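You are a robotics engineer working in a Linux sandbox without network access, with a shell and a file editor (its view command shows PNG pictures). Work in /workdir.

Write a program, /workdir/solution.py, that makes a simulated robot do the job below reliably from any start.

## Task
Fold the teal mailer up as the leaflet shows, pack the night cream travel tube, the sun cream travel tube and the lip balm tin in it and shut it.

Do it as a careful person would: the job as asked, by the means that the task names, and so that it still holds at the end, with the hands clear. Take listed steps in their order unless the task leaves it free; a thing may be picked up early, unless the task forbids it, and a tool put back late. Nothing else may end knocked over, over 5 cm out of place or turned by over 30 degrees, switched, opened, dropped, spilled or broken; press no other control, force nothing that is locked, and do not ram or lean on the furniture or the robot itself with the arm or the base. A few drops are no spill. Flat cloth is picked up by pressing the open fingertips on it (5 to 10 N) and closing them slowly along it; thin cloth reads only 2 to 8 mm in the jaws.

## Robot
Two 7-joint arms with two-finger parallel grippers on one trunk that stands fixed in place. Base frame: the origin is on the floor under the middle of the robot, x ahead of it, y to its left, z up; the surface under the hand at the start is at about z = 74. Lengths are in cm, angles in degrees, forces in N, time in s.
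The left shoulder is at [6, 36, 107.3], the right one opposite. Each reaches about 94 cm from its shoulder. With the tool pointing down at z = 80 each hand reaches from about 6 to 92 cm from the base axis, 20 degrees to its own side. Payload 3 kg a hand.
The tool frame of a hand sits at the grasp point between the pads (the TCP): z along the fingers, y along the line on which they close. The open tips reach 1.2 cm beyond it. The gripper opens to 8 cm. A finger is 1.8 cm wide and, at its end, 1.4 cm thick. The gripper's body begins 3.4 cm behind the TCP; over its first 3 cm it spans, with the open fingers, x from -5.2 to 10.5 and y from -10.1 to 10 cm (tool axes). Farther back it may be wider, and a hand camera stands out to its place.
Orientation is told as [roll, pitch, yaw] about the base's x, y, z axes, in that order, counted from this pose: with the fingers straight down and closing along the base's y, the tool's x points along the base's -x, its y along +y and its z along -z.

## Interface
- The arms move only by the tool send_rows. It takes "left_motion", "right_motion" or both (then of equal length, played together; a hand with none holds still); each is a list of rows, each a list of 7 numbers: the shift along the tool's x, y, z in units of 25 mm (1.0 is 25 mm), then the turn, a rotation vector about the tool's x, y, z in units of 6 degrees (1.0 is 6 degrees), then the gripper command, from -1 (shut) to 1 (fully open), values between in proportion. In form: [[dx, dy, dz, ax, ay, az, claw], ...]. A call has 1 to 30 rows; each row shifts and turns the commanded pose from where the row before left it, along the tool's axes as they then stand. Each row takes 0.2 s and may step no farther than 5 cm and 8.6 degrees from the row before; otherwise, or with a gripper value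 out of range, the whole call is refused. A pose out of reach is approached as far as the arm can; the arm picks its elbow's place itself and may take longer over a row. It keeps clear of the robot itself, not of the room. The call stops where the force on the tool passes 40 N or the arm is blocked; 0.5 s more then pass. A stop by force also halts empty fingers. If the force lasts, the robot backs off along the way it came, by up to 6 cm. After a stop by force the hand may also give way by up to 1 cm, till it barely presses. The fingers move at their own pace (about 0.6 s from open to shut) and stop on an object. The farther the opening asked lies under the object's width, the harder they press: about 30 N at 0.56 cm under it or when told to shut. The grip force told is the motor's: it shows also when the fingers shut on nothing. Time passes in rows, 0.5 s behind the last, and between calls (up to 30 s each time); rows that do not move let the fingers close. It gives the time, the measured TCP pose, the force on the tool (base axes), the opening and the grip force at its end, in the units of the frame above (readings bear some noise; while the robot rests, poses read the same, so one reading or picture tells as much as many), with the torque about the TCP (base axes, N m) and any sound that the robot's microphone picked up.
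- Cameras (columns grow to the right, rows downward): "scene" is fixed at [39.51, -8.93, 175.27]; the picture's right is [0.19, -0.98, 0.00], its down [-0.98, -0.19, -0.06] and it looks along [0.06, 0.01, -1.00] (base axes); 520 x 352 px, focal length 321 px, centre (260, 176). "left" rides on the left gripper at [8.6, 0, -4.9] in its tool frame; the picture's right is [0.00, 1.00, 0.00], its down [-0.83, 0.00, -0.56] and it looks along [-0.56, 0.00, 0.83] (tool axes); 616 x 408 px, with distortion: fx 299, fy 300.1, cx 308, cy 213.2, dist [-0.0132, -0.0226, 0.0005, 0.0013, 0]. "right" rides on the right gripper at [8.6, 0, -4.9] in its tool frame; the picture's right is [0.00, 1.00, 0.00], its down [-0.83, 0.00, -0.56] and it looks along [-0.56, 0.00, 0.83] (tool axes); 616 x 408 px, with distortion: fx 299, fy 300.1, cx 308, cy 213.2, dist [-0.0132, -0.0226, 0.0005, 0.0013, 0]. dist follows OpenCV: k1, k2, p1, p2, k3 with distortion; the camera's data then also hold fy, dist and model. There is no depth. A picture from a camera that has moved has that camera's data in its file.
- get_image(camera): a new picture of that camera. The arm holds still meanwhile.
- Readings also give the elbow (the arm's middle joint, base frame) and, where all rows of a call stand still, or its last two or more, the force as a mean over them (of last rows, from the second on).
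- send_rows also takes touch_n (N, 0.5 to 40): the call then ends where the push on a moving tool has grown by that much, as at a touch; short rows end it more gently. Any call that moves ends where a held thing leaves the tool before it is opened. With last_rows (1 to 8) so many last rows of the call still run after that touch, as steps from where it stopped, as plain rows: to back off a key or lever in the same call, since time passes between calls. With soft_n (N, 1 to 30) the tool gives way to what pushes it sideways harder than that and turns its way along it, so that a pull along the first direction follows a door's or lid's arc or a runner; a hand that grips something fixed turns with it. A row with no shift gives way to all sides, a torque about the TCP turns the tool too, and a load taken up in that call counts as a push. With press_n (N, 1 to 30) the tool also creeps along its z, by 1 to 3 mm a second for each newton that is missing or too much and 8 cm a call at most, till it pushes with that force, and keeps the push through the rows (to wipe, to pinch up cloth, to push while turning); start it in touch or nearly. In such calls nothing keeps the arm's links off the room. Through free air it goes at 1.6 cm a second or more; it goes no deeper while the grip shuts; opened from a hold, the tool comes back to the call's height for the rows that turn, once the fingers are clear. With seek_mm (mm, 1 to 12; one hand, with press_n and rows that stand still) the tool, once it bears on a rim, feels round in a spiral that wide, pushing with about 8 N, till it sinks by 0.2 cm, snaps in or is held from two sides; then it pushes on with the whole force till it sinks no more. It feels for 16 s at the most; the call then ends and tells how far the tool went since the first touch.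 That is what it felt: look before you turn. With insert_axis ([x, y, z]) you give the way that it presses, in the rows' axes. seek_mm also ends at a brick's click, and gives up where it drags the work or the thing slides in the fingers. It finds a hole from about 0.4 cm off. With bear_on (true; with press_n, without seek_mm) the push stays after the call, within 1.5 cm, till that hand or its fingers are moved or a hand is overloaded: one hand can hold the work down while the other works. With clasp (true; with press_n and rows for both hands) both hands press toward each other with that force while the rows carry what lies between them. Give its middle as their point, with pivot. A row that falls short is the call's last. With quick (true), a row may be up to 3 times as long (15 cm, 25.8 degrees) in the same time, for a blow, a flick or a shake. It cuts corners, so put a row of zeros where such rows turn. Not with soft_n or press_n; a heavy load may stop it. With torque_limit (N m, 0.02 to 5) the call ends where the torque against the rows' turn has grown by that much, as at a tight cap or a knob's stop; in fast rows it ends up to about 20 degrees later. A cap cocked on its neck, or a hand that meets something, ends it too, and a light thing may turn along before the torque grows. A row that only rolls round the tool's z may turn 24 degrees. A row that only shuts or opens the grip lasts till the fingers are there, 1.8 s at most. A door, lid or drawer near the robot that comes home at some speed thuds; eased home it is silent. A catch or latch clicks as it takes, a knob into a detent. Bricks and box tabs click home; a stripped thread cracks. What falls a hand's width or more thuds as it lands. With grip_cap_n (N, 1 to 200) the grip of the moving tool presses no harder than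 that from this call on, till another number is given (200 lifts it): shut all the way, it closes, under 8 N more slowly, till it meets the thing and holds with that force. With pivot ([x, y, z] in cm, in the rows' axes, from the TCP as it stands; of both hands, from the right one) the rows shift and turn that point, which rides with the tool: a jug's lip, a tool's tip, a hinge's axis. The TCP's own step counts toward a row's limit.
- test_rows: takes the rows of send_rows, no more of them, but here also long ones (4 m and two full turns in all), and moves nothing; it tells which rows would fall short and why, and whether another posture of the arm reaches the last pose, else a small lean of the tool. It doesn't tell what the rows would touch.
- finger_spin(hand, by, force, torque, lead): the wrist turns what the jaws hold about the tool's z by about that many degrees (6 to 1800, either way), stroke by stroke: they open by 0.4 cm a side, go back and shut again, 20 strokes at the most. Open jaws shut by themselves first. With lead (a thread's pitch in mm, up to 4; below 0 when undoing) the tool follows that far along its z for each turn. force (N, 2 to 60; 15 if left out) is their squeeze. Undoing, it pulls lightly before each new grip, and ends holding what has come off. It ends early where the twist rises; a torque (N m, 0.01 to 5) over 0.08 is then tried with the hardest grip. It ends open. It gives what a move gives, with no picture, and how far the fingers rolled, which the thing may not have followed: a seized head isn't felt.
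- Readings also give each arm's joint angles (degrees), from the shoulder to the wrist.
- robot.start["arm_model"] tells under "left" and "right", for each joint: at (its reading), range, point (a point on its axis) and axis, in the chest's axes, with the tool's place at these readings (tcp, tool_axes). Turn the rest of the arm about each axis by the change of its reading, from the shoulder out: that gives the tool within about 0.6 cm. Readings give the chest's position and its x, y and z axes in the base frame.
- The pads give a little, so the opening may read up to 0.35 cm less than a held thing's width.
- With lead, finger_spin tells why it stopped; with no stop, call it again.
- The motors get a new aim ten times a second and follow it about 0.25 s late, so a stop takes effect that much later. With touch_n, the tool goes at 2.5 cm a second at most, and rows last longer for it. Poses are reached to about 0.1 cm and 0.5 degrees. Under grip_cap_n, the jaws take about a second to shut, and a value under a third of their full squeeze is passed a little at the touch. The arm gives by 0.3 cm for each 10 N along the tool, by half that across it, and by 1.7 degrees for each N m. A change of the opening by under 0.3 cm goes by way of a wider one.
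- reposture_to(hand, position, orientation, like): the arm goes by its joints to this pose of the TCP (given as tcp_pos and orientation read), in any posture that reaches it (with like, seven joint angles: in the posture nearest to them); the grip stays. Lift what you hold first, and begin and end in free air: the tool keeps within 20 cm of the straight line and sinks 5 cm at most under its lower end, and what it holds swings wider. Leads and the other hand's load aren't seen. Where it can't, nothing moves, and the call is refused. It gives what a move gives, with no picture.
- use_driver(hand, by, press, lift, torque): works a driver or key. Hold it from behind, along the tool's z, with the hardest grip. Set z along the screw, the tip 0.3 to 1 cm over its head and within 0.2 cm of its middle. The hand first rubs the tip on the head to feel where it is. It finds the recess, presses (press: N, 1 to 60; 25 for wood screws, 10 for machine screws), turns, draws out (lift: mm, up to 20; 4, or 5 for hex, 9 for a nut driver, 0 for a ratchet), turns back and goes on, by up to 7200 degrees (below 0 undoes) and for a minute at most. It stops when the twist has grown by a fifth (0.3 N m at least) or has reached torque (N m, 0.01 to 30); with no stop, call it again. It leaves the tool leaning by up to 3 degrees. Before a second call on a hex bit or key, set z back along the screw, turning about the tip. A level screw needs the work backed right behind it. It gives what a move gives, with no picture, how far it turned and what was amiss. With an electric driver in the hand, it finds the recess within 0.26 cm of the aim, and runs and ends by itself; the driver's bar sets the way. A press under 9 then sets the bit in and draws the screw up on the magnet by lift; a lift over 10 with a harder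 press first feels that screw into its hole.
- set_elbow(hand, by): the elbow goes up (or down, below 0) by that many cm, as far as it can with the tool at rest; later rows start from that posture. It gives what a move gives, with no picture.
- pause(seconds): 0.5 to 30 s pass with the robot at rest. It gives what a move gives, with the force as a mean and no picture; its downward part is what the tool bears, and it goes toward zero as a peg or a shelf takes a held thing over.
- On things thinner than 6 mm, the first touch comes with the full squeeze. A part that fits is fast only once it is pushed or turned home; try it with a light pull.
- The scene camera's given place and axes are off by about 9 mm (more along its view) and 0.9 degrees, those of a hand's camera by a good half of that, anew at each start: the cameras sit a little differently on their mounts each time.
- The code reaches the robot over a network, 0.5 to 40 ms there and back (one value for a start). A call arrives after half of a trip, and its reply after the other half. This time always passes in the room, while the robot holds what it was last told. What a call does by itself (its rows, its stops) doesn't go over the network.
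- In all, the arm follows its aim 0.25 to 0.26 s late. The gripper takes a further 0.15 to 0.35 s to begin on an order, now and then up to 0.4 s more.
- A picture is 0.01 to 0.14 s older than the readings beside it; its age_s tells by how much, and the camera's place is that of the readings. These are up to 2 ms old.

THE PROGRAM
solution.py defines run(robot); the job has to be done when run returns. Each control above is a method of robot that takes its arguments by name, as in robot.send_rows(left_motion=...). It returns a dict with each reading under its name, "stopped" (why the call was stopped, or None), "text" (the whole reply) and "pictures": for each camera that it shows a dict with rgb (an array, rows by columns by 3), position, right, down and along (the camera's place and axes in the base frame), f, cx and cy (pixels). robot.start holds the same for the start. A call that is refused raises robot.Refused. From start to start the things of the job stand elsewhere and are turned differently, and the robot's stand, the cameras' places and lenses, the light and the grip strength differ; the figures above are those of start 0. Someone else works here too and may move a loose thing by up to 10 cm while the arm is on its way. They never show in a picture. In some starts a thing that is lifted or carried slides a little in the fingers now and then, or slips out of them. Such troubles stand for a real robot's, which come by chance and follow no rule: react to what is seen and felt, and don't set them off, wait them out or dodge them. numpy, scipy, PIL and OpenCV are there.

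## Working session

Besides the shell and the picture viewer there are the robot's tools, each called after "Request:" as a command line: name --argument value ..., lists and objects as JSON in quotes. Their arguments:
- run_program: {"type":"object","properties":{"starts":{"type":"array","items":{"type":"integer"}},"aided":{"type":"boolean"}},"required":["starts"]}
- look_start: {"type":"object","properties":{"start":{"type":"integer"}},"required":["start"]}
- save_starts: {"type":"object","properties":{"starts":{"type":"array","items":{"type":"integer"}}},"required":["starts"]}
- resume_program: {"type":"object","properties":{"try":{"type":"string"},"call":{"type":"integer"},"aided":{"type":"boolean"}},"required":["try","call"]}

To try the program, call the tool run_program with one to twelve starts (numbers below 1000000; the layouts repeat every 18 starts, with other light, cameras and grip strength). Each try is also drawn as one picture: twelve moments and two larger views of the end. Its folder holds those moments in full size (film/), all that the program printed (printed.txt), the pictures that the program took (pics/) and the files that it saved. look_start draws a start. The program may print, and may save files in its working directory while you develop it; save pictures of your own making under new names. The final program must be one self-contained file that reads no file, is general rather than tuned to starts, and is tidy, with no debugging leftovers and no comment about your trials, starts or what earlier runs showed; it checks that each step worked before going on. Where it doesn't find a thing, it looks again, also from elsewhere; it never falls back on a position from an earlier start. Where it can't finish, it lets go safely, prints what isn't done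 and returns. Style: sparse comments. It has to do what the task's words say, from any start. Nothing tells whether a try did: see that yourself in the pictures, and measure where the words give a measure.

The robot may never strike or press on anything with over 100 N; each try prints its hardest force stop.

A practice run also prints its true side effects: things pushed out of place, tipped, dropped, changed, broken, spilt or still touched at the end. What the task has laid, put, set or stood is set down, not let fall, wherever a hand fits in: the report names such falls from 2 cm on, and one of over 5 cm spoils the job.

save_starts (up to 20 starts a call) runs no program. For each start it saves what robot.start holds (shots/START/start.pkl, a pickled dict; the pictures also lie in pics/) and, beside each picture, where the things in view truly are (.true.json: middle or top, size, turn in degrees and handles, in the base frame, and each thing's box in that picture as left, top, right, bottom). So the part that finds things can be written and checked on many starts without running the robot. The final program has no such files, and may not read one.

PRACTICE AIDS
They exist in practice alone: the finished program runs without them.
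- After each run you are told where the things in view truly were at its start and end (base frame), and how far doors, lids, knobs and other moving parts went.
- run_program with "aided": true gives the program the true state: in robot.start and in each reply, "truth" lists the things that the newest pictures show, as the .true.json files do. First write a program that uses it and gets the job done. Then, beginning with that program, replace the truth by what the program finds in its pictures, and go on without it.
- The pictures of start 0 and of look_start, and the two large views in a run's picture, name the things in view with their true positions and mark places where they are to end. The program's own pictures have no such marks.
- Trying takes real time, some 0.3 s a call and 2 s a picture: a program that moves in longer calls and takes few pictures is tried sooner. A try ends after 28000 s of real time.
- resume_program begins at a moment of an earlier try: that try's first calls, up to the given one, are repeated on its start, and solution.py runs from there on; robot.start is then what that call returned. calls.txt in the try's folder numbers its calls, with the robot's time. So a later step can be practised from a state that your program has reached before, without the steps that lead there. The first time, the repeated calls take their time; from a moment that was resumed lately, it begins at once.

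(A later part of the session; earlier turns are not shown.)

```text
truly, at the start (base frame, cm): teal mailer middle [57.0, -15.5, 74.1], turned 0.0 degrees; night cream travel tube middle [54.8, 29.0, 74.8], turned -119.0 degrees; teal mailer inside top [57.0, -15.1, 74.3], turned 0.0 degrees; sun cream travel tube middle [58.4, -36.7, 74.8], turned -87.0 degrees; lip balm tin middle [77.7, -37.0, 74.9], turned -126.0 degrees; teal mailer left lid wing middle [46.7, 1.2, 74.1], turned to 0.0 degrees (shut 90.0, open 0.0); teal mailer tuck flap middle [56.9, 9.0, 74.1], turned to -0.0 degrees (shut 90.0, open 0.0); teal mailer lid middle [56.9, 1.2, 74.1], turned to -0.0 degrees (shut 90.0, open 0.0); teal mailer left back ear middle [45.5, -7.3, 74.1], turned to 0.0 degrees (shut 90.0, open 0.0); teal mailer front wall middle [57.1, -23.9, 74.1], turned to 0.0 degrees (shut 90.0, open 0.0); teal mailer left front ear middle [45.6, -23.8, 74.1], turned to -0.0 degrees (shut 90.0, open 0.0); teal mailer back wall middle [57.0, -7.1, 74.1], turned to -0.0 degrees (shut 90.0, open 0.0); teal mailer right lid wing middle [67.1, 1.4, 74.1], turned to 0.0 degrees (shut 90.0, open 0.0); teal mailer right front ear middle [68.6, -23.7, 74.1], turned to -0.0 degrees (shut 90.0, open 0.0); teal mailer left outer wall middle [44.9, -15.6, 74.1], turned to -0.0 degrees (shut 90.0, open 0.0); teal mailer left wall top middle [41.9, -15.6, 74.1], turned to -0.0 degrees (shut 90.0, open 0.0)
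truly, at the end (base frame, cm): teal mailer middle [54.7, -0.4, 74.1], turned -91.0 degrees; night cream travel tube middle [55.5, 37.0, 74.8], turned -92.0 degrees; teal mailer inside top [55.1, -0.4, 74.3], turned -91.0 degrees; sun cream travel tube middle [56.4, -43.0, 74.8], turned -93.0 degrees; lip balm tin middle [52.5, -16.8, 74.9], turned -122.0 degrees; teal mailer right lid wing middle [60.3, -10.7, 85.3], turned to 0.1 degrees (shut 90.0, open 0.0); teal mailer left lid wing middle [60.7, 9.7, 85.3], turned to 0.7 degrees (shut 90.0, open 0.0); teal mailer tuck flap middle [60.6, -0.5, 93.0], turned to 1.0 degrees (shut 90.0, open 0.0); teal mailer left wall top middle [54.9, 8.6, 79.7], turned to 88.1 degrees (shut 90.0, open 0.0); teal mailer right wall top middle [54.6, -9.4, 79.7], turned to 86.7 degrees (shut 90.0, open 0.0); teal mailer left outer wall middle [54.9, 8.9, 76.9], turned to 89.5 degrees (shut 90.0, open 0.0); teal mailer right outer wall middle [54.5, -9.8, 76.9], turned to 89.5 degrees (shut 90.0, open 0.0); teal mailer left front ear middle [51.8, 8.7, 76.8], turned to 89.5 degrees (shut 90.0, open 0.0); teal mailer right front ear middle [51.4, -9.4, 76.8], turned to 89.5 degrees (shut 90.0, open 0.0); teal mailer left inner wall middle [54.9, 8.2, 77.0], turned to 91.1 degrees (shut 90.0, open 0.0); teal mailer right inner wall middle [54.6, -9.1, 77.0], turned to 92.6 degrees (shut 90.0, open 0.0)
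truly, parts that move: teal mailer left lid wing turns from 90 (shut) to 0 (open) degrees: 0 at the start, 0 to 1.5 on the way, 0.7 at the end; teal mailer tuck flap turns from 90 (shut) to 0 (open) degrees: -0 at the start, -0 to 1.9 on the way, 1 at the end; teal mailer lid turns from 90 (shut) to 0 (open) degrees: -0 at the start, -0.5 to 7.3 on the way, -0.4 at the end; teal mailer left back ear turns from 90 (shut) to 0 (open) degrees: 0 at the start, 0 to 90 on the way, 89.5 at the end; teal mailer front wall turns from 90 (shut) to 0 (open) degrees: 0 at the start, 0 to 134.9 on the way, 90.2 at the end; teal mailer left front ear turns from 90 (shut) to 0 (open) degrees: -0 at the start, -1.1 to 167.6 on the way, 89.5 at the end; teal mailer back wall turns from 90 (shut) to 0 (open) degrees: -0 at the start, -0.2 to 114 on the way, 89.6 at the end; teal mailer right lid wing turns from 90 (shut) to 0 (open) degrees: 0 at the start, 0 to 0.2 on the way, 0.1 at the end
Trouble with packing the lip balm tin: stopped in row 12 (right hand): the held thing left the tool; the commanded pose is now the measured one
Trouble with packing the lip balm tin: a finger came down on the lip balm tin
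Trouble with packing the lip balm tin: a finger came down on the lip balm tin
Stopped: packing the lip balm tin did not succeed. Not done: packing the lip balm tin, packing the sun cream tube, packing the night cream tube, shutting the lid.

start 70: the program ran to its end; ended at 763 s after 371 calls; force stops 0; side effects: none; picture: runs/069_start70/film.png
truly, at the start (base frame, cm): teal mailer middle [55.7, 9.1, 74.1], turned 140.0 degrees; night cream travel tube middle [52.9, 38.3, 74.8], turned -88.0 degrees; teal mailer inside top [55.4, 8.8, 74.3], turned 140.0 degrees; sun cream travel tube middle [45.4, -22.9, 74.8], turned -73.0 degrees; lip balm tin middle [48.3, -36.2, 74.9], turned 135.0 degrees; teal mailer left lid wing middle [52.6, -10.3, 74.1], turned to 0.0 degrees (shut 90.0, open 0.0); teal mailer left back ear middle [59.0, -4.6, 74.1], turned to 0.0 degrees (shut 90.0, open 0.0); teal mailer left inner wall middle [69.5, -2.7, 74.1], turned to 0.0 degrees (shut 90.0, open 0.0); teal mailer left wall top middle [67.2, -0.8, 74.1], turned to 0.0 degrees (shut 90.0, open 0.0); teal mailer left outer wall middle [64.9, 1.2, 74.1], turned to -0.0 degrees (shut 90.0, open 0.0); teal mailer right front ear middle [52.3, 22.8, 74.1], turned to -0.0 degrees (shut 90.0, open 0.0); teal mailer front wall middle [61.1, 15.5, 74.1], turned to 0.0 degrees (shut 90.0, open 0.0); teal mailer lid middle [44.9, -3.6, 74.1], turned to -0.0 degrees (shut 90.0, open 0.0); teal mailer right outer wall middle [46.5, 16.9, 74.1], turned to -0.0 degrees (shut 90.0, open 0.0); teal mailer back wall middle [50.2, 2.7, 74.1], turned to -0.0 degrees (shut 90.0, open 0.0); teal mailer right wall top middle [44.1, 18.9, 74.1], turned to 0.0 degrees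 (shut 90.0, open 0.0)
truly, at the end (base frame, cm): teal mailer right wall top middle [55.0, -9.2, 79.7], turned to 89.2 degrees (shut 90.0, open 0.0); teal mailer left wall top middle [54.7, 8.8, 79.7], turned to 88.1 degrees (shut 90.0, open 0.0); teal mailer right outer wall middle [55.0, -9.5, 76.9], turned to 89.5 degrees (shut 90.0, open 0.0); teal mailer right lid wing middle [54.9, -8.2, 77.5], turned to 95.2 degrees (shut 90.0, open 0.0); teal mailer left outer wall middle [54.6, 9.2, 76.9], turned to 89.5 degrees (shut 90.0, open 0.0); teal mailer right inner wall middle [55.0, -8.8, 77.0], turned to 90.1 degrees (shut 90.0, open 0.0); teal mailer left lid wing middle [54.6, 7.8, 77.5], turned to 95.8 degrees (shut 90.0, open 0.0); teal mailer left inner wall middle [54.7, 8.4, 77.0], turned to 91.1 degrees (shut 90.0, open 0.0); teal mailer lid middle [54.8, -0.2, 79.5], turned to 90.3 degrees (shut 90.0, open 0.0); teal mailer front wall middle [49.1, -0.3, 76.9], turned to 89.0 degrees (shut 90.0, open 0.0); teal mailer back wall middle [60.4, -0.1, 76.9], turned to 91.4 degrees (shut 90.0, open 0.0); mailer leaflet middle [87.4, 9.3, 87.3], turned -95.0 degrees
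truly, parts that move: teal mailer left lid wing turns from 90 (shut) to 0 (open) degrees: 0 at the start, 0 to 172 on the way, 95.8 at the end; teal mailer left back ear turns from 90 (shut) to 0 (open) degrees: 0 at the start, 0 to 90.3 on the way, 89.5 at the end; teal mailer left inner wall turns from 90 (shut) to 0 (open) degrees: 0 at the start, 0 to 110 on the way, 91.1 at the end; teal mailer left wall top turns from 90 (shut) to 0 (open) degrees: 0 at the start, -0.4 to 96.6 on the way, 88.1 at the end; teal mailer left outer wall turns from 90 (shut) to 0 (open) degrees: -0 at the start, -0.4 to 90.5 on the way, 89.5 at the end; teal mailer right front ear turns from 90 (shut) to 0 (open) degrees: -0 at the start, -1 to 168.1 on the way, 89.5 at the end; teal mailer front wall turns from 90 (shut) to 0 (open) degrees: 0 at the start, 0 to 134.8 on the way, 89 at the end; teal mailer lid turns from 90 (shut) to 0 (open) degrees: -0 at the start, -1 to 90.3 on the way, 90.3 at the end
The mailer is folded, packed and shut.

start 71: the program ran to its end; ended at 856 s after 437 calls; force stops 4, the hardest at 40 N; side effects: none; picture: runs/069_start71/film.png
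truly, at the start (base frame, cm): teal mailer middle [67.4, 6.3, 74.1], turned 70.0 degrees; night cream travel tube middle [52.3, 33.8, 74.8], turned -76.0 degrees; teal mailer inside top [67.0, 6.4, 74.3], turned 70.0 degrees; sun cream travel tube middle [48.8, -27.1, 74.8], turned -89.0 degrees; lip balm tin middle [60.2, -28.1, 74.9], turned -25.0 degrees; teal mailer left inner wall middle [61.0, -10.8, 74.1], turned to 0.0 degrees (shut 90.0, open 0.0); teal mailer left wall top middle [62.1, -7.9, 74.1], turned to 0.0 degrees (shut 90.0, open 0.0); teal mailer left outer wall middle [63.2, -5.0, 74.1], turned to -0.0 degrees (shut 90.0, open 0.0); teal mailer left back ear middle [55.7, -1.5, 74.1], turned to 0.0 degrees (shut 90.0, open 0.0); teal mailer right lid wing middle [55.3, 21.7, 74.1], turned to 0.0 degrees (shut 90.0, open 0.0); teal mailer left front ear middle [71.1, -7.3, 74.1], turned to -0.0 degrees (shut 90.0, open 0.0); teal mailer lid middle [51.8, 12.1, 74.1], turned to -0.0 degrees (shut 90.0, open 0.0); teal mailer tuck flap middle [44.4, 14.9, 74.1], turned to -0.0 degrees (shut 90.0, open 0.0); teal mailer right back ear middle [63.7, 19.9, 74.1], turned to 0.0 degrees (shut 90.0, open 0.0); teal mailer left lid wing middle [48.1, 2.6, 74.1], turned to 0.0 degrees (shut 90.0, open 0.0); teal mailer back wall middle [59.5, 9.3, 74.1], turned to -0.0 degrees (shut 90.0, open 0.0)
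truly, at the end (base frame, cm): teal mailer left wall top middle [54.0, 9.1, 79.7], turned to 88.4 degrees (shut 90.0, open 0.0); teal mailer right wall top middle [54.2, -8.9, 79.7], turned to 88.0 degrees (shut 90.0, open 0.0); teal mailer left outer wall middle [54.0, 9.5, 76.9], turned to 89.5 degrees (shut 90.0, open 0.0); teal mailer left lid wing middle [54.0, 8.1, 77.6], turned to 95.9 degrees (shut 90.0, open 0.0); teal mailer left inner wall middle [54.0, 8.8, 77.0], turned to 90.9 degrees (shut 90.0, open 0.0); teal mailer right outer wall middle [54.2, -9.2, 76.9], turned to 89.5 degrees (shut 90.0, open 0.0); teal mailer right lid wing middle [54.2, -7.9, 77.6], turned to 95.0 degrees (shut 90.0, open 0.0); teal mailer right inner wall middle [54.2, -8.5, 77.0], turned to 91.2 degrees (shut 90.0, open 0.0); teal mailer lid middle [54.1, 0.1, 79.6], turned to 89.4 degrees (shut 90.0, open 0.0); teal mailer front wall middle [48.4, 0.0, 76.9], turned to 89.0 degrees (shut 90.0, open 0.0); teal mailer back wall middle [59.7, 0.2, 76.9], turned to 91.4 degrees (shut 90.0, open 0.0)
truly, parts that move: teal mailer left inner wall turns from 90 (shut) to 0 (open) degrees: 0 at the start, 0 to 109.2 on the way, 90.9 at the end; teal mailer left wall top turns from 90 (shut) to 0 (open) degrees: 0 at the start, -0.1 to 99 on the way, 88.4 at the end; teal mailer left outer wall turns from 90 (shut) to 0 (open) degrees: -0 at the start, -0.2 to 90.5 on the way, 89.5 at the end; teal mailer left back ear turns from 90 (shut) to 0 (open) degrees: 0 at the start, 0 to 90.1 on the way, 89.5 at the end; teal mailer right lid wing turns from 90 (shut) to 0 (open) degrees: 0 at the start, 0 to 172 on the way, 95 at the end; teal mailer left front ear turns from 90 (shut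) to 0 (open) degrees: -0 at the start, -0 to 168.9 on the way, 89.5 at the end; teal mailer lid turns from 90 (shut) to 0 (open) degrees: -0 at the start, -1.9 to 89.4 on the way, 89.4 at the end; teal mailer tuck flap turns from 90 (shut) to 0 (open) degrees: -0 at the start, -0 to 126 on the way, 90.2 at the end
The mailer is folded, packed and shut.

start 72: the program ran to its end; ended at 763 s after 380 calls; force stops 0; side effects: none; picture: runs/069_start72/film.png
truly, at the start (base frame, cm): teal mailer middle [52.9, 2.0, 74.1], turned -128.0 degrees; night cream travel tube middle [56.4, 23.9, 74.8], turned -63.0 degrees; teal mailer inside top [53.2, 1.7, 74.3], turned -128.0 degrees; sun cream travel tube middle [41.7, -33.9, 74.8], turned -112.0 degrees; lip balm tin middle [53.5, -37.7, 74.9], turned 155.0 degrees; teal mailer left front ear middle [53.5, 16.1, 74.1], turned to -0.0 degrees (shut 90.0, open 0.0); teal mailer left wall top middle [62.3, 13.9, 74.1], turned to 0.0 degrees (shut 90.0, open 0.0); teal mailer left outer wall middle [60.4, 11.5, 74.1], turned to -0.0 degrees (shut 90.0, open 0.0); teal mailer left inner wall middle [64.2, 16.3, 74.1], turned to 0.0 degrees (shut 90.0, open 0.0); teal mailer front wall middle [46.3, 7.2, 74.1], turned to 0.0 degrees (shut 90.0, open 0.0); teal mailer left back ear middle [66.5, 5.8, 74.1], turned to 0.0 degrees (shut 90.0, open 0.0); teal mailer right inner wall middle [41.6, -12.3, 74.1], turned to 0.0 degrees (shut 90.0, open 0.0); teal mailer right back ear middle [52.3, -12.1, 74.1], turned to 0.0 degrees (shut 90.0, open 0.0); teal mailer right lid wing middle [59.7, -16.4, 74.1], turned to 0.0 degrees (shut 90.0, open 0.0); teal mailer right wall top middle [43.5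, -9.9, 74.1], turned to 0.0 degrees (shut 90.0, open 0.0); teal mailer right outer wall middle [45.4, -7.5, 74.1], turned to -0.0 degrees (shut 90.0, open 0.0)
truly, at the end (base frame, cm): teal mailer right wall top middle [54.3, -8.6, 79.7], turned to 89.1 degrees (shut 90.0, open 0.0); teal mailer left wall top middle [53.3, 9.4, 79.7], turned to 88.0 degrees (shut 90.0, open 0.0); teal mailer right lid wing middle [54.1, -7.6, 77.9], turned to 96.0 degrees (shut 90.0, open 0.0); teal mailer right outer wall middle [54.4, -8.9, 76.9], turned to 89.5 degrees (shut 90.0, open 0.0); teal mailer left lid wing middle [53.1, 8.4, 77.9], turned to 95.4 degrees (shut 90.0, open 0.0); teal mailer left outer wall middle [53.2, 9.7, 76.9], turned to 89.5 degrees (shut 90.0, open 0.0); teal mailer left inner wall middle [53.3, 9.0, 77.0], turned to 91.3 degrees (shut 90.0, open 0.0); teal mailer lid middle [53.8, 0.4, 79.9], turned to 86.3 degrees (shut 90.0, open 0.0); teal mailer tuck flap middle [48.4, 0.1, 77.7], turned to 93.1 degrees (shut 90.0, open 0.0); teal mailer front wall middle [48.1, 0.1, 76.9], turned to 89.2 degrees (shut 90.0, open 0.0); teal mailer back wall middle [59.4, 0.7, 76.9], turned to 91.4 degrees (shut 90.0, open 0.0)
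truly, parts that move: teal mailer left front ear turns from 90 (shut) to 0 (open) degrees: -0 at the start, -0.1 to 160.2 on the way, 89.5 at the end; teal mailer left wall top turns from 90 (shut) to 0 (open) degrees: 0 at the start, 0 to 96.6 on the way, 88 at the end; teal mailer left outer wall turns from 90 (shut) to 0 (open) degrees: -0 at the start, -0.1 to 90.5 on the way, 89.5 at the end; teal mailer left inner wall turns from 90 (shut) to 0 (open) degrees: 0 at the start, 0 to 110.1 on the way, 91.3 at the end; teal mailer front wall turns from 90 (shut) to 0 (open) degrees: 0 at the start, -0.1 to 132.3 on the way, 89.2 at the end; teal mailer left back ear turns from 90 (shut) to 0 (open) degrees: 0 at the start, 0 to 90.2 on the way, 89.5 at the end; teal mailer right inner wall turns from 90 (shut) to 0 (open) degrees: 0 at the start, 0 to 111.6 on the way, 90.2 at the end; teal mailer right back ear turns from 90 (shut) to 0 (open) degrees: 0 at the start, 0 to 91.3 on the way, 89.5 at the end
The mailer is folded, packed and shut.

start 73: the program ran to its end; ended at 699 s after 350 calls; force stops 0; side effects: none; picture: runs/069_start73/film.png
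truly, at the start (base frame, cm): teal mailer middle [56.3, -0.6, 74.1], turned -65.0 degrees; night cream travel tube middle [54.1, 43.3, 74.8], turned -71.0 degrees; teal mailer inside top [56.7, -0.5, 74.3], turned -65.0 degrees; sun cream travel tube middle [52.2, -22.8, 74.8], turned -128.0 degrees; lip balm tin middle [74.7, -15.5, 74.9], turned -20.0 degrees; teal mailer left back ear middle [58.9, 13.3, 74.1], turned to 0.0 degrees (shut 90.0, open 0.0); teal mailer left inner wall middle [48.5, 15.8, 74.1], turned to 0.0 degrees (shut 90.0, open 0.0); teal mailer left wall top middle [49.8, 13.1, 74.1], turned to 0.0 degrees (shut 90.0, open 0.0); teal mailer left lid wing middle [67.1, 15.8, 74.1], turned to 0.0 degrees (shut 90.0, open 0.0); teal mailer left outer wall middle [51.1, 10.3, 74.1], turned to -0.0 degrees (shut 90.0, open 0.0); teal mailer right front ear middle [53.8, -14.6, 74.1], turned to -0.0 degrees (shut 90.0, open 0.0); teal mailer right inner wall middle [64.1, -17.1, 74.1], turned to 0.0 degrees (shut 90.0, open 0.0); teal mailer right wall top middle [62.8, -14.4, 74.1], turned to 0.0 degrees (shut 90.0, open 0.0); teal mailer right outer wall middle [61.5, -11.6, 74.1], turned to -0.0 degrees (shut 90.0, open 0.0); teal mailer left front ear middle [43.9, 6.2, 74.1], turned to -0.0 degrees (shut 90.0, open 0.0); teal mailer front wall middle [48.8, -4.2, 74.1], turned to 0.0 degrees (shut 90.0, open 0.0)
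truly, at the end (base frame, cm): teal mailer left wall top middle [53.8, 9.8, 79.7], turned to 88.5 degrees (shut 90.0, open 0.0); teal mailer right wall top middle [54.0, -8.3, 79.7], turned to 87.2 degrees (shut 90.0, open 0.0); teal mailer left outer wall middle [53.8, 10.1, 76.9], turned to 89.5 degrees (shut 90.0, open 0.0); teal mailer left lid wing middle [53.8, 8.7, 77.4], turned to 96.2 degrees (shut 90.0, open 0.0); teal mailer left inner wall middle [53.8, 9.4, 77.0], turned to 90.7 degrees (shut 90.0, open 0.0); teal mailer right outer wall middle [54.0, -8.6, 76.9], turned to 89.5 degrees (shut 90.0, open 0.0); teal mailer right inner wall middle [54.0, -7.9, 77.0], turned to 92.0 degrees (shut 90.0, open 0.0); teal mailer right lid wing middle [54.0, -7.2, 77.4], turned to 96.5 degrees (shut 90.0, open 0.0); teal mailer lid middle [53.9, 0.8, 79.4], turned to 91.0 degrees (shut 90.0, open 0.0); teal mailer front wall middle [48.2, 0.7, 76.9], turned to 89.0 degrees (shut 90.0, open 0.0); teal mailer back wall middle [59.5, 0.8, 76.9], turned to 91.4 degrees (shut 90.0, open 0.0)
truly, parts that move: teal mailer left back ear turns from 90 (shut) to 0 (open) degrees: 0 at the start, 0 to 90 on the way, 89.5 at the end; teal mailer left inner wall turns from 90 (shut) to 0 (open) degrees: 0 at the start, 0 to 109.4 on the way, 90.7 at the end; teal mailer left wall top turns from 90 (shut) to 0 (open) degrees: 0 at the start, 0 to 99.3 on the way, 88.5 at the end; teal mailer left lid wing turns from 90 (shut) to 0 (open) degrees: 0 at the start, -4.8 to 172 on the way, 96.2 at the end; teal mailer left outer wall turns from 90 (shut) to 0 (open) degrees: -0 at the start, -0.1 to 90.5 on the way, 89.5 at the end; teal mailer right front ear turns from 90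 (shut) to 0 (open) degrees: -0 at the start, -0.7 to 166 on the way, 89.5 at the end; teal mailer right inner wall turns from 90 (shut) to 0 (open) degrees: 0 at the start, 0 to 112.4 on the way, 92 at the end; teal mailer right wall top turns from 90 (shut) to 0 (open) degrees: 0 at the start, 0 to 88.8 on the way, 87.2 at the end
The mailer is folded, packed and shut.

start 49: the program ran to its end; ended at 799 s after 407 calls; force stops 0; side effects: none; picture: runs/069_start49/film.png
truly, at the start (base frame, cm): teal mailer middle [62.6, 5.1, 74.1], turned -13.0 degrees; night cream travel tube middle [51.4, 37.2, 74.8], turned -84.0 degrees; teal mailer inside top [62.6, 5.5, 74.3], turned -13.0 degrees; sun cream travel tube middle [50.7, -17.5, 74.8], turned -82.0 degrees; lip balm tin middle [67.4, -21.0, 74.9], turned -5.0 degrees; teal mailer left front ear middle [49.5, -0.4, 74.1], turned to -0.0 degrees (shut 90.0, open 0.0); teal mailer front wall middle [60.7, -3.1, 74.1], turned to 0.0 degrees (shut 90.0, open 0.0); teal mailer left lid wing middle [56.4, 23.7, 74.1], turned to 0.0 degrees (shut 90.0, open 0.0); teal mailer left back ear middle [53.2, 15.7, 74.1], turned to 0.0 degrees (shut 90.0, open 0.0); teal mailer left inner wall middle [44.8, 9.1, 74.1], turned to 0.0 degrees (shut 90.0, open 0.0); teal mailer left wall top middle [47.8, 8.5, 74.1], turned to 0.0 degrees (shut 90.0, open 0.0); teal mailer left outer wall middle [50.8, 7.8, 74.1], turned to -0.0 degrees (shut 90.0, open 0.0); teal mailer lid middle [66.3, 21.3, 74.1], turned to -0.0 degrees (shut 90.0, open 0.0); teal mailer back wall middle [64.4, 13.3, 74.1], turned to -0.0 degrees (shut 90.0, open 0.0); teal mailer right front ear middle [71.9, -5.6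, 74.1], turned to -0.0 degrees (shut 90.0, open 0.0); teal mailer tuck flap middle [68.0, 29.0, 74.1], turned to -0.0 degrees (shut 90.0, open 0.0)
truly, at the end (base frame, cm): teal mailer right wall top middle [54.7, -8.3, 79.7], turned to 88.3 degrees (shut 90.0, open 0.0); teal mailer left wall top middle [53.6, 9.7, 79.7], turned to 88.9 degrees (shut 90.0, open 0.0); teal mailer right outer wall middle [54.7, -8.7, 76.9], turned to 89.5 degrees (shut 90.0, open 0.0); teal mailer left outer wall middle [53.6, 10.0, 76.9], turned to 89.5 degrees (shut 90.0, open 0.0); teal mailer right lid wing middle [54.6, -7.3, 77.5], turned to 95.8 degrees (shut 90.0, open 0.0); teal mailer right inner wall middle [54.7, -8.0, 77.0], turned to 90.9 degrees (shut 90.0, open 0.0); teal mailer left lid wing middle [53.6, 8.7, 77.5], turned to 94.9 degrees (shut 90.0, open 0.0); teal mailer left inner wall middle [53.6, 9.3, 77.0], turned to 90.4 degrees (shut 90.0, open 0.0); teal mailer lid middle [54.2, 0.7, 79.5], turned to 89.8 degrees (shut 90.0, open 0.0); teal mailer front wall middle [48.5, 0.3, 76.9], turned to 89.0 degrees (shut 90.0, open 0.0); teal mailer back wall middle [59.7, 1.0, 76.9], turned to 91.4 degrees (shut 90.0, open 0.0)
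truly, parts that move: teal mailer left front ear turns from 90 (shut) to 0 (open) degrees: -0 at the start, -0 to 165 on the way, 89.5 at the end; teal mailer front wall turns from 90 (shut) to 0 (open) degrees: 0 at the start, -0.1 to 133.4 on the way, 89 at the end; teal mailer left lid wing turns from 90 (shut) to 0 (open) degrees: 0 at the start, -1.5 to 172 on the way, 94.9 at the end; teal mailer left back ear turns from 90 (shut) to 0 (open) degrees: 0 at the start, 0 to 91.1 on the way, 89.5 at the end; teal mailer left inner wall turns from 90 (shut) to 0 (open) degrees: 0 at the start, 0 to 109.6 on the way, 90.4 at the end; teal mailer left wall top turns from 90 (shut) to 0 (open) degrees: 0 at the start, 0 to 98.7 on the way, 88.9 at the end; teal mailer left outer wall turns from 90 (shut) to 0 (open) degrees: -0 at the start, -0.1 to 90.6 on the way, 89.5 at the end; teal mailer lid turns from 90 (shut) to 0 (open) degrees: -0 at the start, -1.8 to 89.8 on the way, 89.8 at the end
Trouble with packing the night cream tube: stopped in row 8 (left hand): the held thing left the tool; the commanded pose is now the measured one
The mailer is folded, packed and shut.
```

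```bash
cd /workdir && dev/S 069
```

```text
## 069_start49 407 798.9 s get_image
!! trouble stopped in row 8 (left hand): the held thing left the tool; the comman
DONE t=799
## 069_start63 428 849.7 s get_image
 (58) stopped in row 2 (left hand): FORCE at 40 N
DONE t=850
## 069_start64 365 730.6 s get_image
DONE t=730
## 069_start65 395 793.5 s get_image
DONE t=793
## 069_start66 364 738.5 s get_image
DONE t=738
## 069_start67 392 791.6 s get_image
!! trouble the lip balm tin is not in the fingers
 (252) ARMS gap 0.4 l5 l5 | q [43,32,-11,124,14,24,21] [36,28,-2,129,82,25,-132]
DONE t=791
## 069_start68 382 765.1 s get_image
DONE t=765
## 069_start69 377 739.5 s get_image
!! trouble stopped in row 12 (right hand): the held thing left the tool; the comm
!! trouble a finger came down on the lip balm tin
!! trouble a finger came down on the lip balm tin
GIVE UP packing the lip balm tin did not succeed
## 069_start70 371 763.0 s get_image
 (77) right SHORT(row 19: the arm would meet the robot's body; short by 1.5 cm and 2.0 degrees) | q [48,-25,-33,145,-16,58,-63] [82,34,-25,145,-56,-3,
DONE t=763
## 069_start71 437 855.7 s get_image
 (90) stopped in row 3 (left hand): FORCE at 40 N
 (103) stopped in row 4 (left hand): FORCE at 40 N
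 (115) stopped in row 3 (left hand): FORCE at 40 N
 (139) stopped in row 12 (left hand): FORCE at 40 N
DONE t=856
## 069_start72 380 763.1 s get_image
DONE t=763
## 069_start73 350 699.3 s get_image
DONE t=699
49: c:night c:tin c:sun front push push back mv lears mv rears rside looserside lside p:tin p:sun p:night p:night lwing rwing lid  C t83.5 C t81.9 fit0.71 L=0 fit0.93 L=107
63: c:sun c:night c:tin front push push back mv lears mv rears rside looserside rside lside p:tin p:sun p:night lwing rwing lid  t68.4 t66.3 t68.6 t68.4 t75.9 C C t82.5 fit0.68 L=1 fit0.86 L=95
64: c:sun c:night front push push back mv lears mv rears rside looserside lside p:tin p:sun p:night lwing rwing lid  C t82.1 C t82.6 fit0.78 L=2 fit0.91 L=92
65: c:sun c:night c:tin front push push push back mv lears mv rears rside looserside lside p:tin p:sun p:night lwing rwing lid  C t80.4 C t82.9 fit0.64 L=2 fit0.87 L=108
66: c:night c:sun front push back mv lears mv rears rside looserside lside p:tin p:sun p:night lwing rwing lid mv  C t80.4 C t82.6 fit0.84 L=1 fit0.91 L=91
67: c:night c:tin c:tin c:sun front push push back mv lears mv rears rside looserside lside p:tin p:sun p:night lwing rwing lid  C t82.0 C t83.8 fit0.75 L=1 fit0.91 L=86
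68: c:night c:sun front push push push back mv lears mv rears rside looserside lside p:tin p:sun p:night lwing rwing lid  C t81.7 C t83.2 fit0.74 L=2 fit0.91 L=91
69: c:sun c:night front push push back mv lears mv rears rside looserside rside lside p:tin p:tin p:tin  t68.7 t68.5 t68.3 t69.1 t61.6 t80.0 C C t82.0 fit0.76 L=1 fit0.77 L=1
70: c:sun front push push push back mv lears mv rears rside looserside lside p:tin p:sun p:night lwing rwing lid  C t82.7 C t82.0 fit0.80 L=0 fit0.92 L=92
71: c:night c:tin c:sun front push push push push push push back mv lears mv rears rside looserside lside p:tin p:sun p:night lwing rwing lid  C t81.3 C t83.0 fit0.81 L=1 fit0.90 L=106
72: c:sun c:night front push push back mv lears mv rears rside looserside lside p:tin p:sun p:night lwing rwing lid lid  C t83.2 C t82.3 fit0.74 L=46 fit0.91 L=90
73: c:sun c:tin front push back mv lears mv rears rside looserside lside p:tin p:sun p:night lwing rwing lid  C t80.7 C t82.5 fit0.84 L=2 fit0.92 L=92
```

```bash
cd /workdir && Q=1 dev/L 069 72 '' 200 | sed -n '/== the lid/,$p'; Q=1 dev/L 069 69 '' 200 | sed -n '/== packing/,$p'; Q=1 dev/L 069 '*' '\] shut|lid met' 170 | grep -v '##' | sed -E 's/ r:.*M\[/ M[/'
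```

```text
== the lid t=673
[342] tuck held r:[5.4 6.1 19.1] f[0.2 -1.5 5.3] w0.28 M[54.5, 0.6, 74.2],-89.0,0 F=90 B=91 L=-2 rt=89 lw=96 rw=96
[343] tuck carried r:[5.6 -4.5 13.4] f[-0.8 1. 1.8] w0.28 M[54.8, 0.4, 74.1],-89.0,0 F=90 B=91 L=48 T=27 rt=89 lw=96 rw=96
[345] lid met l:[-0.7 3.5 7.9] f[0.2 3.8 2.1] w7.97 r:[5.6 -4.6 13.4] f[0.7 -2.1 4.] w0.28 M[54.7, 0.4, 74.1],-88.0,0 F=90 B=91 L=48 T=27 li=91 lw=96 rw=96
 resync right [-0.16 0.36 -0.02] [0. -0.2 -0.2]
[351] at tuck l:[-0.9 3.6 7.9] f[1. 12.7 3.1] w7.90 r:[-1.3 -8.4 13.7] f[-0.1 -11.4 1.9] w0.00 M[53.1, 0.5, 74.1],-86.0,0 B=91 L=39 T=51 lt=88 lw=96 rw=96
[352] tuck pushed l:[-0.8 3.2 7.7] f[1.2 4.1 3.7] w7.98 r:[-1.4 -4.6 8.2] f[-0.2 -2.1 -1.6] w0.00 M[53.0, 0.4, 74.1],-86.0,0 F=90 B=91 L=42 T=130 lt=88 lw=96 rw=96
[353] down l:[-0.7 3.1 7.5] f[2.4 2.1 3.6] w8.01 r:[-1.3 -4.8 7.6] f[-1.1 -1.7 -0.9] w0.00 M[53.0, 0.4, 74.1],-86.0,0 F=90 B=91 L=46 T=130 lt=88 lw=96 rw=96
[354] down l:[-0.6 2.9 7.4] f[0.5 2.7 6.4] w8.02 r:[-1.2 -5.1 7.1] f[0.4 -2.8 -4.3] w0.00 M[53.0, 0.3, 74.1],-86.0,0 F=90 B=91 L=50 T=128 lt=88 lw=96 rw=96
[355] down l:[-0.7 2.8 7.1] f[1.6 2.6 5.1] w8.00 r:[-1.3 -5.5 6.7] f[0.2 -1.4 -1.5] w0.00 M[53.0, 0.4, 74.1],-86.0,0 F=90 B=91 L=56 T=126 lt=88 lw=96 rw=96
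[356] down l:[-0.7 2.6 6.9] f[1. 3.4 5.7] w8.00 r:[-1.3 -5.9 6.2] f[0.2 -1.7 -2.1] w0.00 M[53.1, 0.4, 74.1],-87.0,0 F=90 B=91 L=62 T=123 lt=88 lw=96 rw=96
[358] shut l:[-0.7 2.2 5.7] f[0.2 0.6 6.] w7.93 r:[-1.4 -10.8 9.2] f[-0.4 0.8 0.1] w0.00 M[52.9, 0.4, 74.1],-86.0,0 F=90 B=91 L=84 T=59 li=91 lw=96 rw=96
 resync right [-0.26 0.33 -0.11] [-0. 0.1 -0.1]
[363] look [53.8 0.6] -87.0 fit0.74 mis0.016 err[-0.1 0.2] -0.0 L=46/nan T=57/59
== the lid t=729
[365] lid met l:[-0.6 3.3 7.6] f[0.8 -0.1 0.] w7.99 r:[25.6 -4. 28.8] f[-1.2 -0. 0.1] w8.00 M[53.9, 0.4, 74.1],-87.0,0 F=90 B=91 L=48 T=59 li=91 lw=96 rw=96
[368] at tuck l:[-0.7 3.2 7.6] f[-0.2 0.4 0.3] w7.99 r:[-1.4 -7.8 14.] f[0.4 -0.3 0.3] w0.00 M[53.7, 0.4, 74.1],-87.0,0 F=90 B=91 L=49 T=59 li=91 lw=95 rw=96
[369] tuck pushed l:[-0.7 3.3 7.6] f[-0.9 1.9 2.8] w7.99 r:[-1.3 -4.4 8.4] f[1.3 -2.8 -0.3] w0.00 M[54.2, 0.4, 74.1],-87.0,0 F=90 B=91 L=51 T=115 lt=88 lw=95 rw=96
[370] down l:[-0.6 3.1 7.4] f[-0.7 3.5 2.9] w7.98 r:[-1.4 -4.7 7.8] f[0.2 -4. -1.] w0.00 M[54.3, 0.4, 74.1],-87.0,0 F=90 B=91 L=55 T=114 lt=88 lw=95 rw=96
[371] down l:[-0.6 3. 7.2] f[1.9 3.2 0.7] w7.98 r:[-1.4 -4.8 7.2] f[-0.8 -2.3 -0.4] w0.00 M[54.2, 0.4, 74.1],-87.0,0 F=90 B=91 L=59 T=113 lt=88 lw=95 rw=96
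[372] down l:[-0.8 2.8 7.] f[-0.1 2.5 -0.7] w7.99 r:[-1.4 -5.3 6.7] f[0.1 -1.6 -0.8] w0.00 M[54.2, 0.4, 74.2],-87.0,0 F=90 B=91 L=63 T=106 lt=88 lw=95 rw=96
[373] down l:[-0.7 2.6 6.7] f[0.1 0.8 1.1] w7.99 r:[-1.4 -5.6 6.3] f[-0.3 -2.2 0.8] w0.00 M[54.2, 0.4, 74.1],-87.0,0 F=90 B=91 L=69 T=103 lt=88 lw=95 rw=96
[375] shut l:[-0.6 2.1 5.6] f[1.4 0.6 2.6] w7.93 r:[-1.3 -10.5 9.] f[-0. -0.6 0.1] w0.00 M[53.8, 0.4, 74.1],-87.0,0 F=89 B=91 L=86 T=93 lt=88 lw=95 rw=96
 resync left [0.32 0.19 0.36] [-0.1 0.1 0.1]
 resync right [-0.25 -0.04 0.27] [-0.1 -0.1 0.2]
[380] look [53.7 0.6] -86.7 fit0.91 mis0.011 err[-0.1 0.2] 0.3 L=90/nan T=88/nan
DONE t=763
== packing the lip balm tin t=630
 inspect lip balm tin 1.2222222222222223 0
[319] lip b at [78. -37.1] 0 like0.97 err[-0.3 0.1]
[322] lip b gripped w4.29 fz-0.5 inhand[0.2 0. 0.9] tilt0
 (325) stopped in row 12 (right hand): the held thing left the tool; the commanded pose is now the measured one
!! trouble stopped in row 12 (right hand): the held thing left the tool; the comm
[325] trouble l:[-26.2 -3.9 28.7] f[-1.5 0.6 0.4] w7.94 r:[9.3 -2.5 7.8] f[-1.3 -0.5 0.5] w0.01 M[54.7, -0.4, 74.1],-91.0,0 F=90 B=90 li=91
[334] look [55. -0.5] -91.2 fit0.81 mis0.012 err[0.3 -0.1] -0.2 L=1/nan
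== packing the lip balm tin t=673
 inspect lip balm tin 2.4444444444444446 0
[350] lip b at [52.7 -16.9] 0 like0.93 err[-0.2 0.1]
[352] lip b at [52.8 -17.] 0 like0.97 err[-0.3 0.2]
 (354) stopped in row 6 (right hand): the force on the tool changed by as much as was asked; the commanded pose now lies on the row's line, as far along as the tool got
!! trouble a finger came down on the lip balm tin
[354] trouble l:[-36.4 -11.9 30.8] f[-0. 0.1 0.4] w7.94 r:[16.5 -1.8 1.2] f[0.7 0.5 -0.1] w6.98 M[54.7, -0.4, 74.1],-91.0,0 F=90 B=90 ro=90
[362] look [55. -0.6] -91.1 fit0.76 mis0.014 err[0.3 -0.2] -0.1 L=1/nan
== packing the lip balm tin t=715
 inspect lip balm tin 0.6666666666666666 0
[367] lip b at [52.8 -17.] 0 like0.97 err[-0.3 0.2]
 (369) stopped in row 6 (right hand): the force on the tool changed by as much as was asked; the commanded pose now lies on the row's line, as far along as the tool got
!! trouble a finger came down on the lip balm tin
[369] trouble l:[-25.9 -3.5 28.7] f[0.2 0. 0.6] w7.94 r:[16.4 -2. 1.2] f[-0. 0.2 0.2] w6.99 M[54.7, -0.4, 74.1],-91.0,0 F=90 B=90 ro=90
[377] look [55. -0.6] -91.1 fit0.77 mis0.013 err[0.3 -0.2] -0.1 L=1/nan
GIVE UP packing the lip balm tin did not succeed
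[389] lid met l:[-0.9 3.2 7.6] f[-0.5 6.7 6.] w8.01 M[54.7, 0.7, 74.1],-88.0,0 F=90 B=91 L=48 T=26 li=90 lw=95 rw=96
[402] shut l:[-0.8 1.8 5.1] f[-0.9 0.6 2.] w7.98 M[54.1, 0.7, 74.1],-87.0,0 F=89 B=91 L=90 T=90 lt=89 lw=95 rw=96
[410] lid met l:[-0.8 3.2 7.6] f[0.8 7.8 6.6] w7.97 M[55.1, 0.2, 74.1],-88.0,0 F=90 B=91 L=49 T=25 li=90 lw=96 rw=96
[423] shut l:[-0.8 1.8 5.1] f[0.2 0.8 1.2] w7.99 M[54.6, 0.0, 74.1],-87.0,0 F=89 B=91 L=90 T=89 lt=89 lw=96 rw=96
[347] lid met l:[-0.7 3.2 7.6] f[-1.9 3.8 6.6] w8.00 M[54.1, 0.2, 74.1],-89.0,0 B=91 L=48 T=25 lt=89 lw=95 rw=95
[360] shut l:[-0.7 1.8 5.] f[0.6 -0.3 0.4] w7.99 M[53.6, 0.1, 74.1],-88.0,0 F=89 B=91 L=91 T=88 li=90 lw=95 rw=95
[377] lid met l:[-0.6 3.2 7.5] f[1.3 8.6 10.6] w8.02 M[54.1, 0.6, 74.1],-88.0,0 F=90 B=91 L=48 T=25 li=90 lw=96 rw=96
[390] shut l:[-0.4 1.7 5.] f[0.4 0.7 3.7] w7.97 M[53.8, 0.4, 74.1],-88.0,0 F=89 B=91 L=91 T=88 li=90 lw=96 rw=96
[346] lid met l:[-0.6 3.1 7.6] f[0.1 4.9 7.6] w8.00 M[54.1, -0.1, 74.2],-89.0,0 B=91 L=48 T=26 lt=88 lw=96 rw=96
[359] shut l:[-0.6 1.7 5.] f[-0.9 1.1 2.] w7.97 M[53.8, -0.2, 74.1],-89.0,0 F=89 B=91 L=91 T=88 lt=88 lw=96 rw=96
[374] lid met l:[-0.8 3.1 7.8] f[-2.2 6. 3.] w7.97 M[55.2, 0.1, 74.1],-90.0,0 B=91 L=48 T=26 lt=89 lw=96 rw=96
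[387] shut l:[-0.9 1.7 5.2] f[-1.1 0.8 1.1] w7.94 M[54.9, 0.0, 74.1],-89.0,0 F=89 B=91 L=90 T=90 lt=89 lw=96 rw=96
[364] lid met l:[-0.8 3.3 7.7] f[-0.3 6.6 8.8] w7.99 M[56.4, 0.4, 74.1],-89.0,0 F=90 B=91 L=49 T=26 li=90 lw=95 rw=96
[377] shut l:[-0.7 1.9 5.] f[0. -0.7 2.2] w7.97 M[55.7, 0.2, 74.1],-89.0,0 F=89 B=91 L=91 T=89 lt=89 lw=95 rw=96
[353] lid met l:[-0.7 3.1 7.6] f[-0.3 4.9 9.1] w8.01 M[55.3, -0.1, 74.1],-89.0,0 B=91 L=48 T=26 lt=88 lw=96 rw=95
[366] shut l:[-0.7 1.7 5.1] f[0.8 0.9 0.3] w7.96 M[54.8, -0.2, 74.1],-89.0,0 F=89 B=91 L=90 T=89 lt=88 lw=96 rw=95
[419] lid met l:[-0.8 3.1 7.5] f[-0.7 7. 5.7] w7.99 M[54.8, 0.0, 74.1],-89.0,0 F=90 B=91 L=48 T=26 li=91 lw=96 rw=95
[432] shut l:[-0.7 1.5 5.2] f[-0.3 0.5 0.7] w8.00 M[54.1, 0.1, 74.1],-89.0,0 F=89 B=91 L=89 T=90 li=91 lw=96 rw=95
[345] lid met l:[-0.7 3.5 7.9] f[0.2 3.8 2.1] w7.97 M[54.7, 0.4, 74.1],-88.0,0 F=90 B=91 L=48 T=27 li=91 lw=96 rw=96
[358] shut l:[-0.7 2.2 5.7] f[0.2 0.6 6.] w7.93 M[52.9, 0.4, 74.1],-86.0,0 F=90 B=91 L=84 T=59 li=91 lw=96 rw=96
[365] lid met l:[-0.6 3.3 7.6] f[0.8 -0.1 0.] w7.99 M[53.9, 0.4, 74.1],-87.0,0 F=90 B=91 L=48 T=59 li=91 lw=96 rw=96
[375] shut l:[-0.6 2.1 5.6] f[1.4 0.6 2.6] w7.93 M[53.8, 0.4, 74.1],-87.0,0 F=89 B=91 L=86 T=93 lt=88 lw=95 rw=96
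[332] lid met l:[-0.8 3.2 7.8] f[-1.7 11.9 13.2] w7.98 M[54.8, 0.7, 74.1],-89.0,0 F=90 B=91 L=48 T=26 li=91 lw=96 rw=97
[345] shut l:[-0.7 1.5 5.] f[-0.3 0.9 3.] w7.96 M[53.9, 0.8, 74.1],-89.0,0 F=89 B=91 L=91 T=88 li=91 lw=96 rw=96
```

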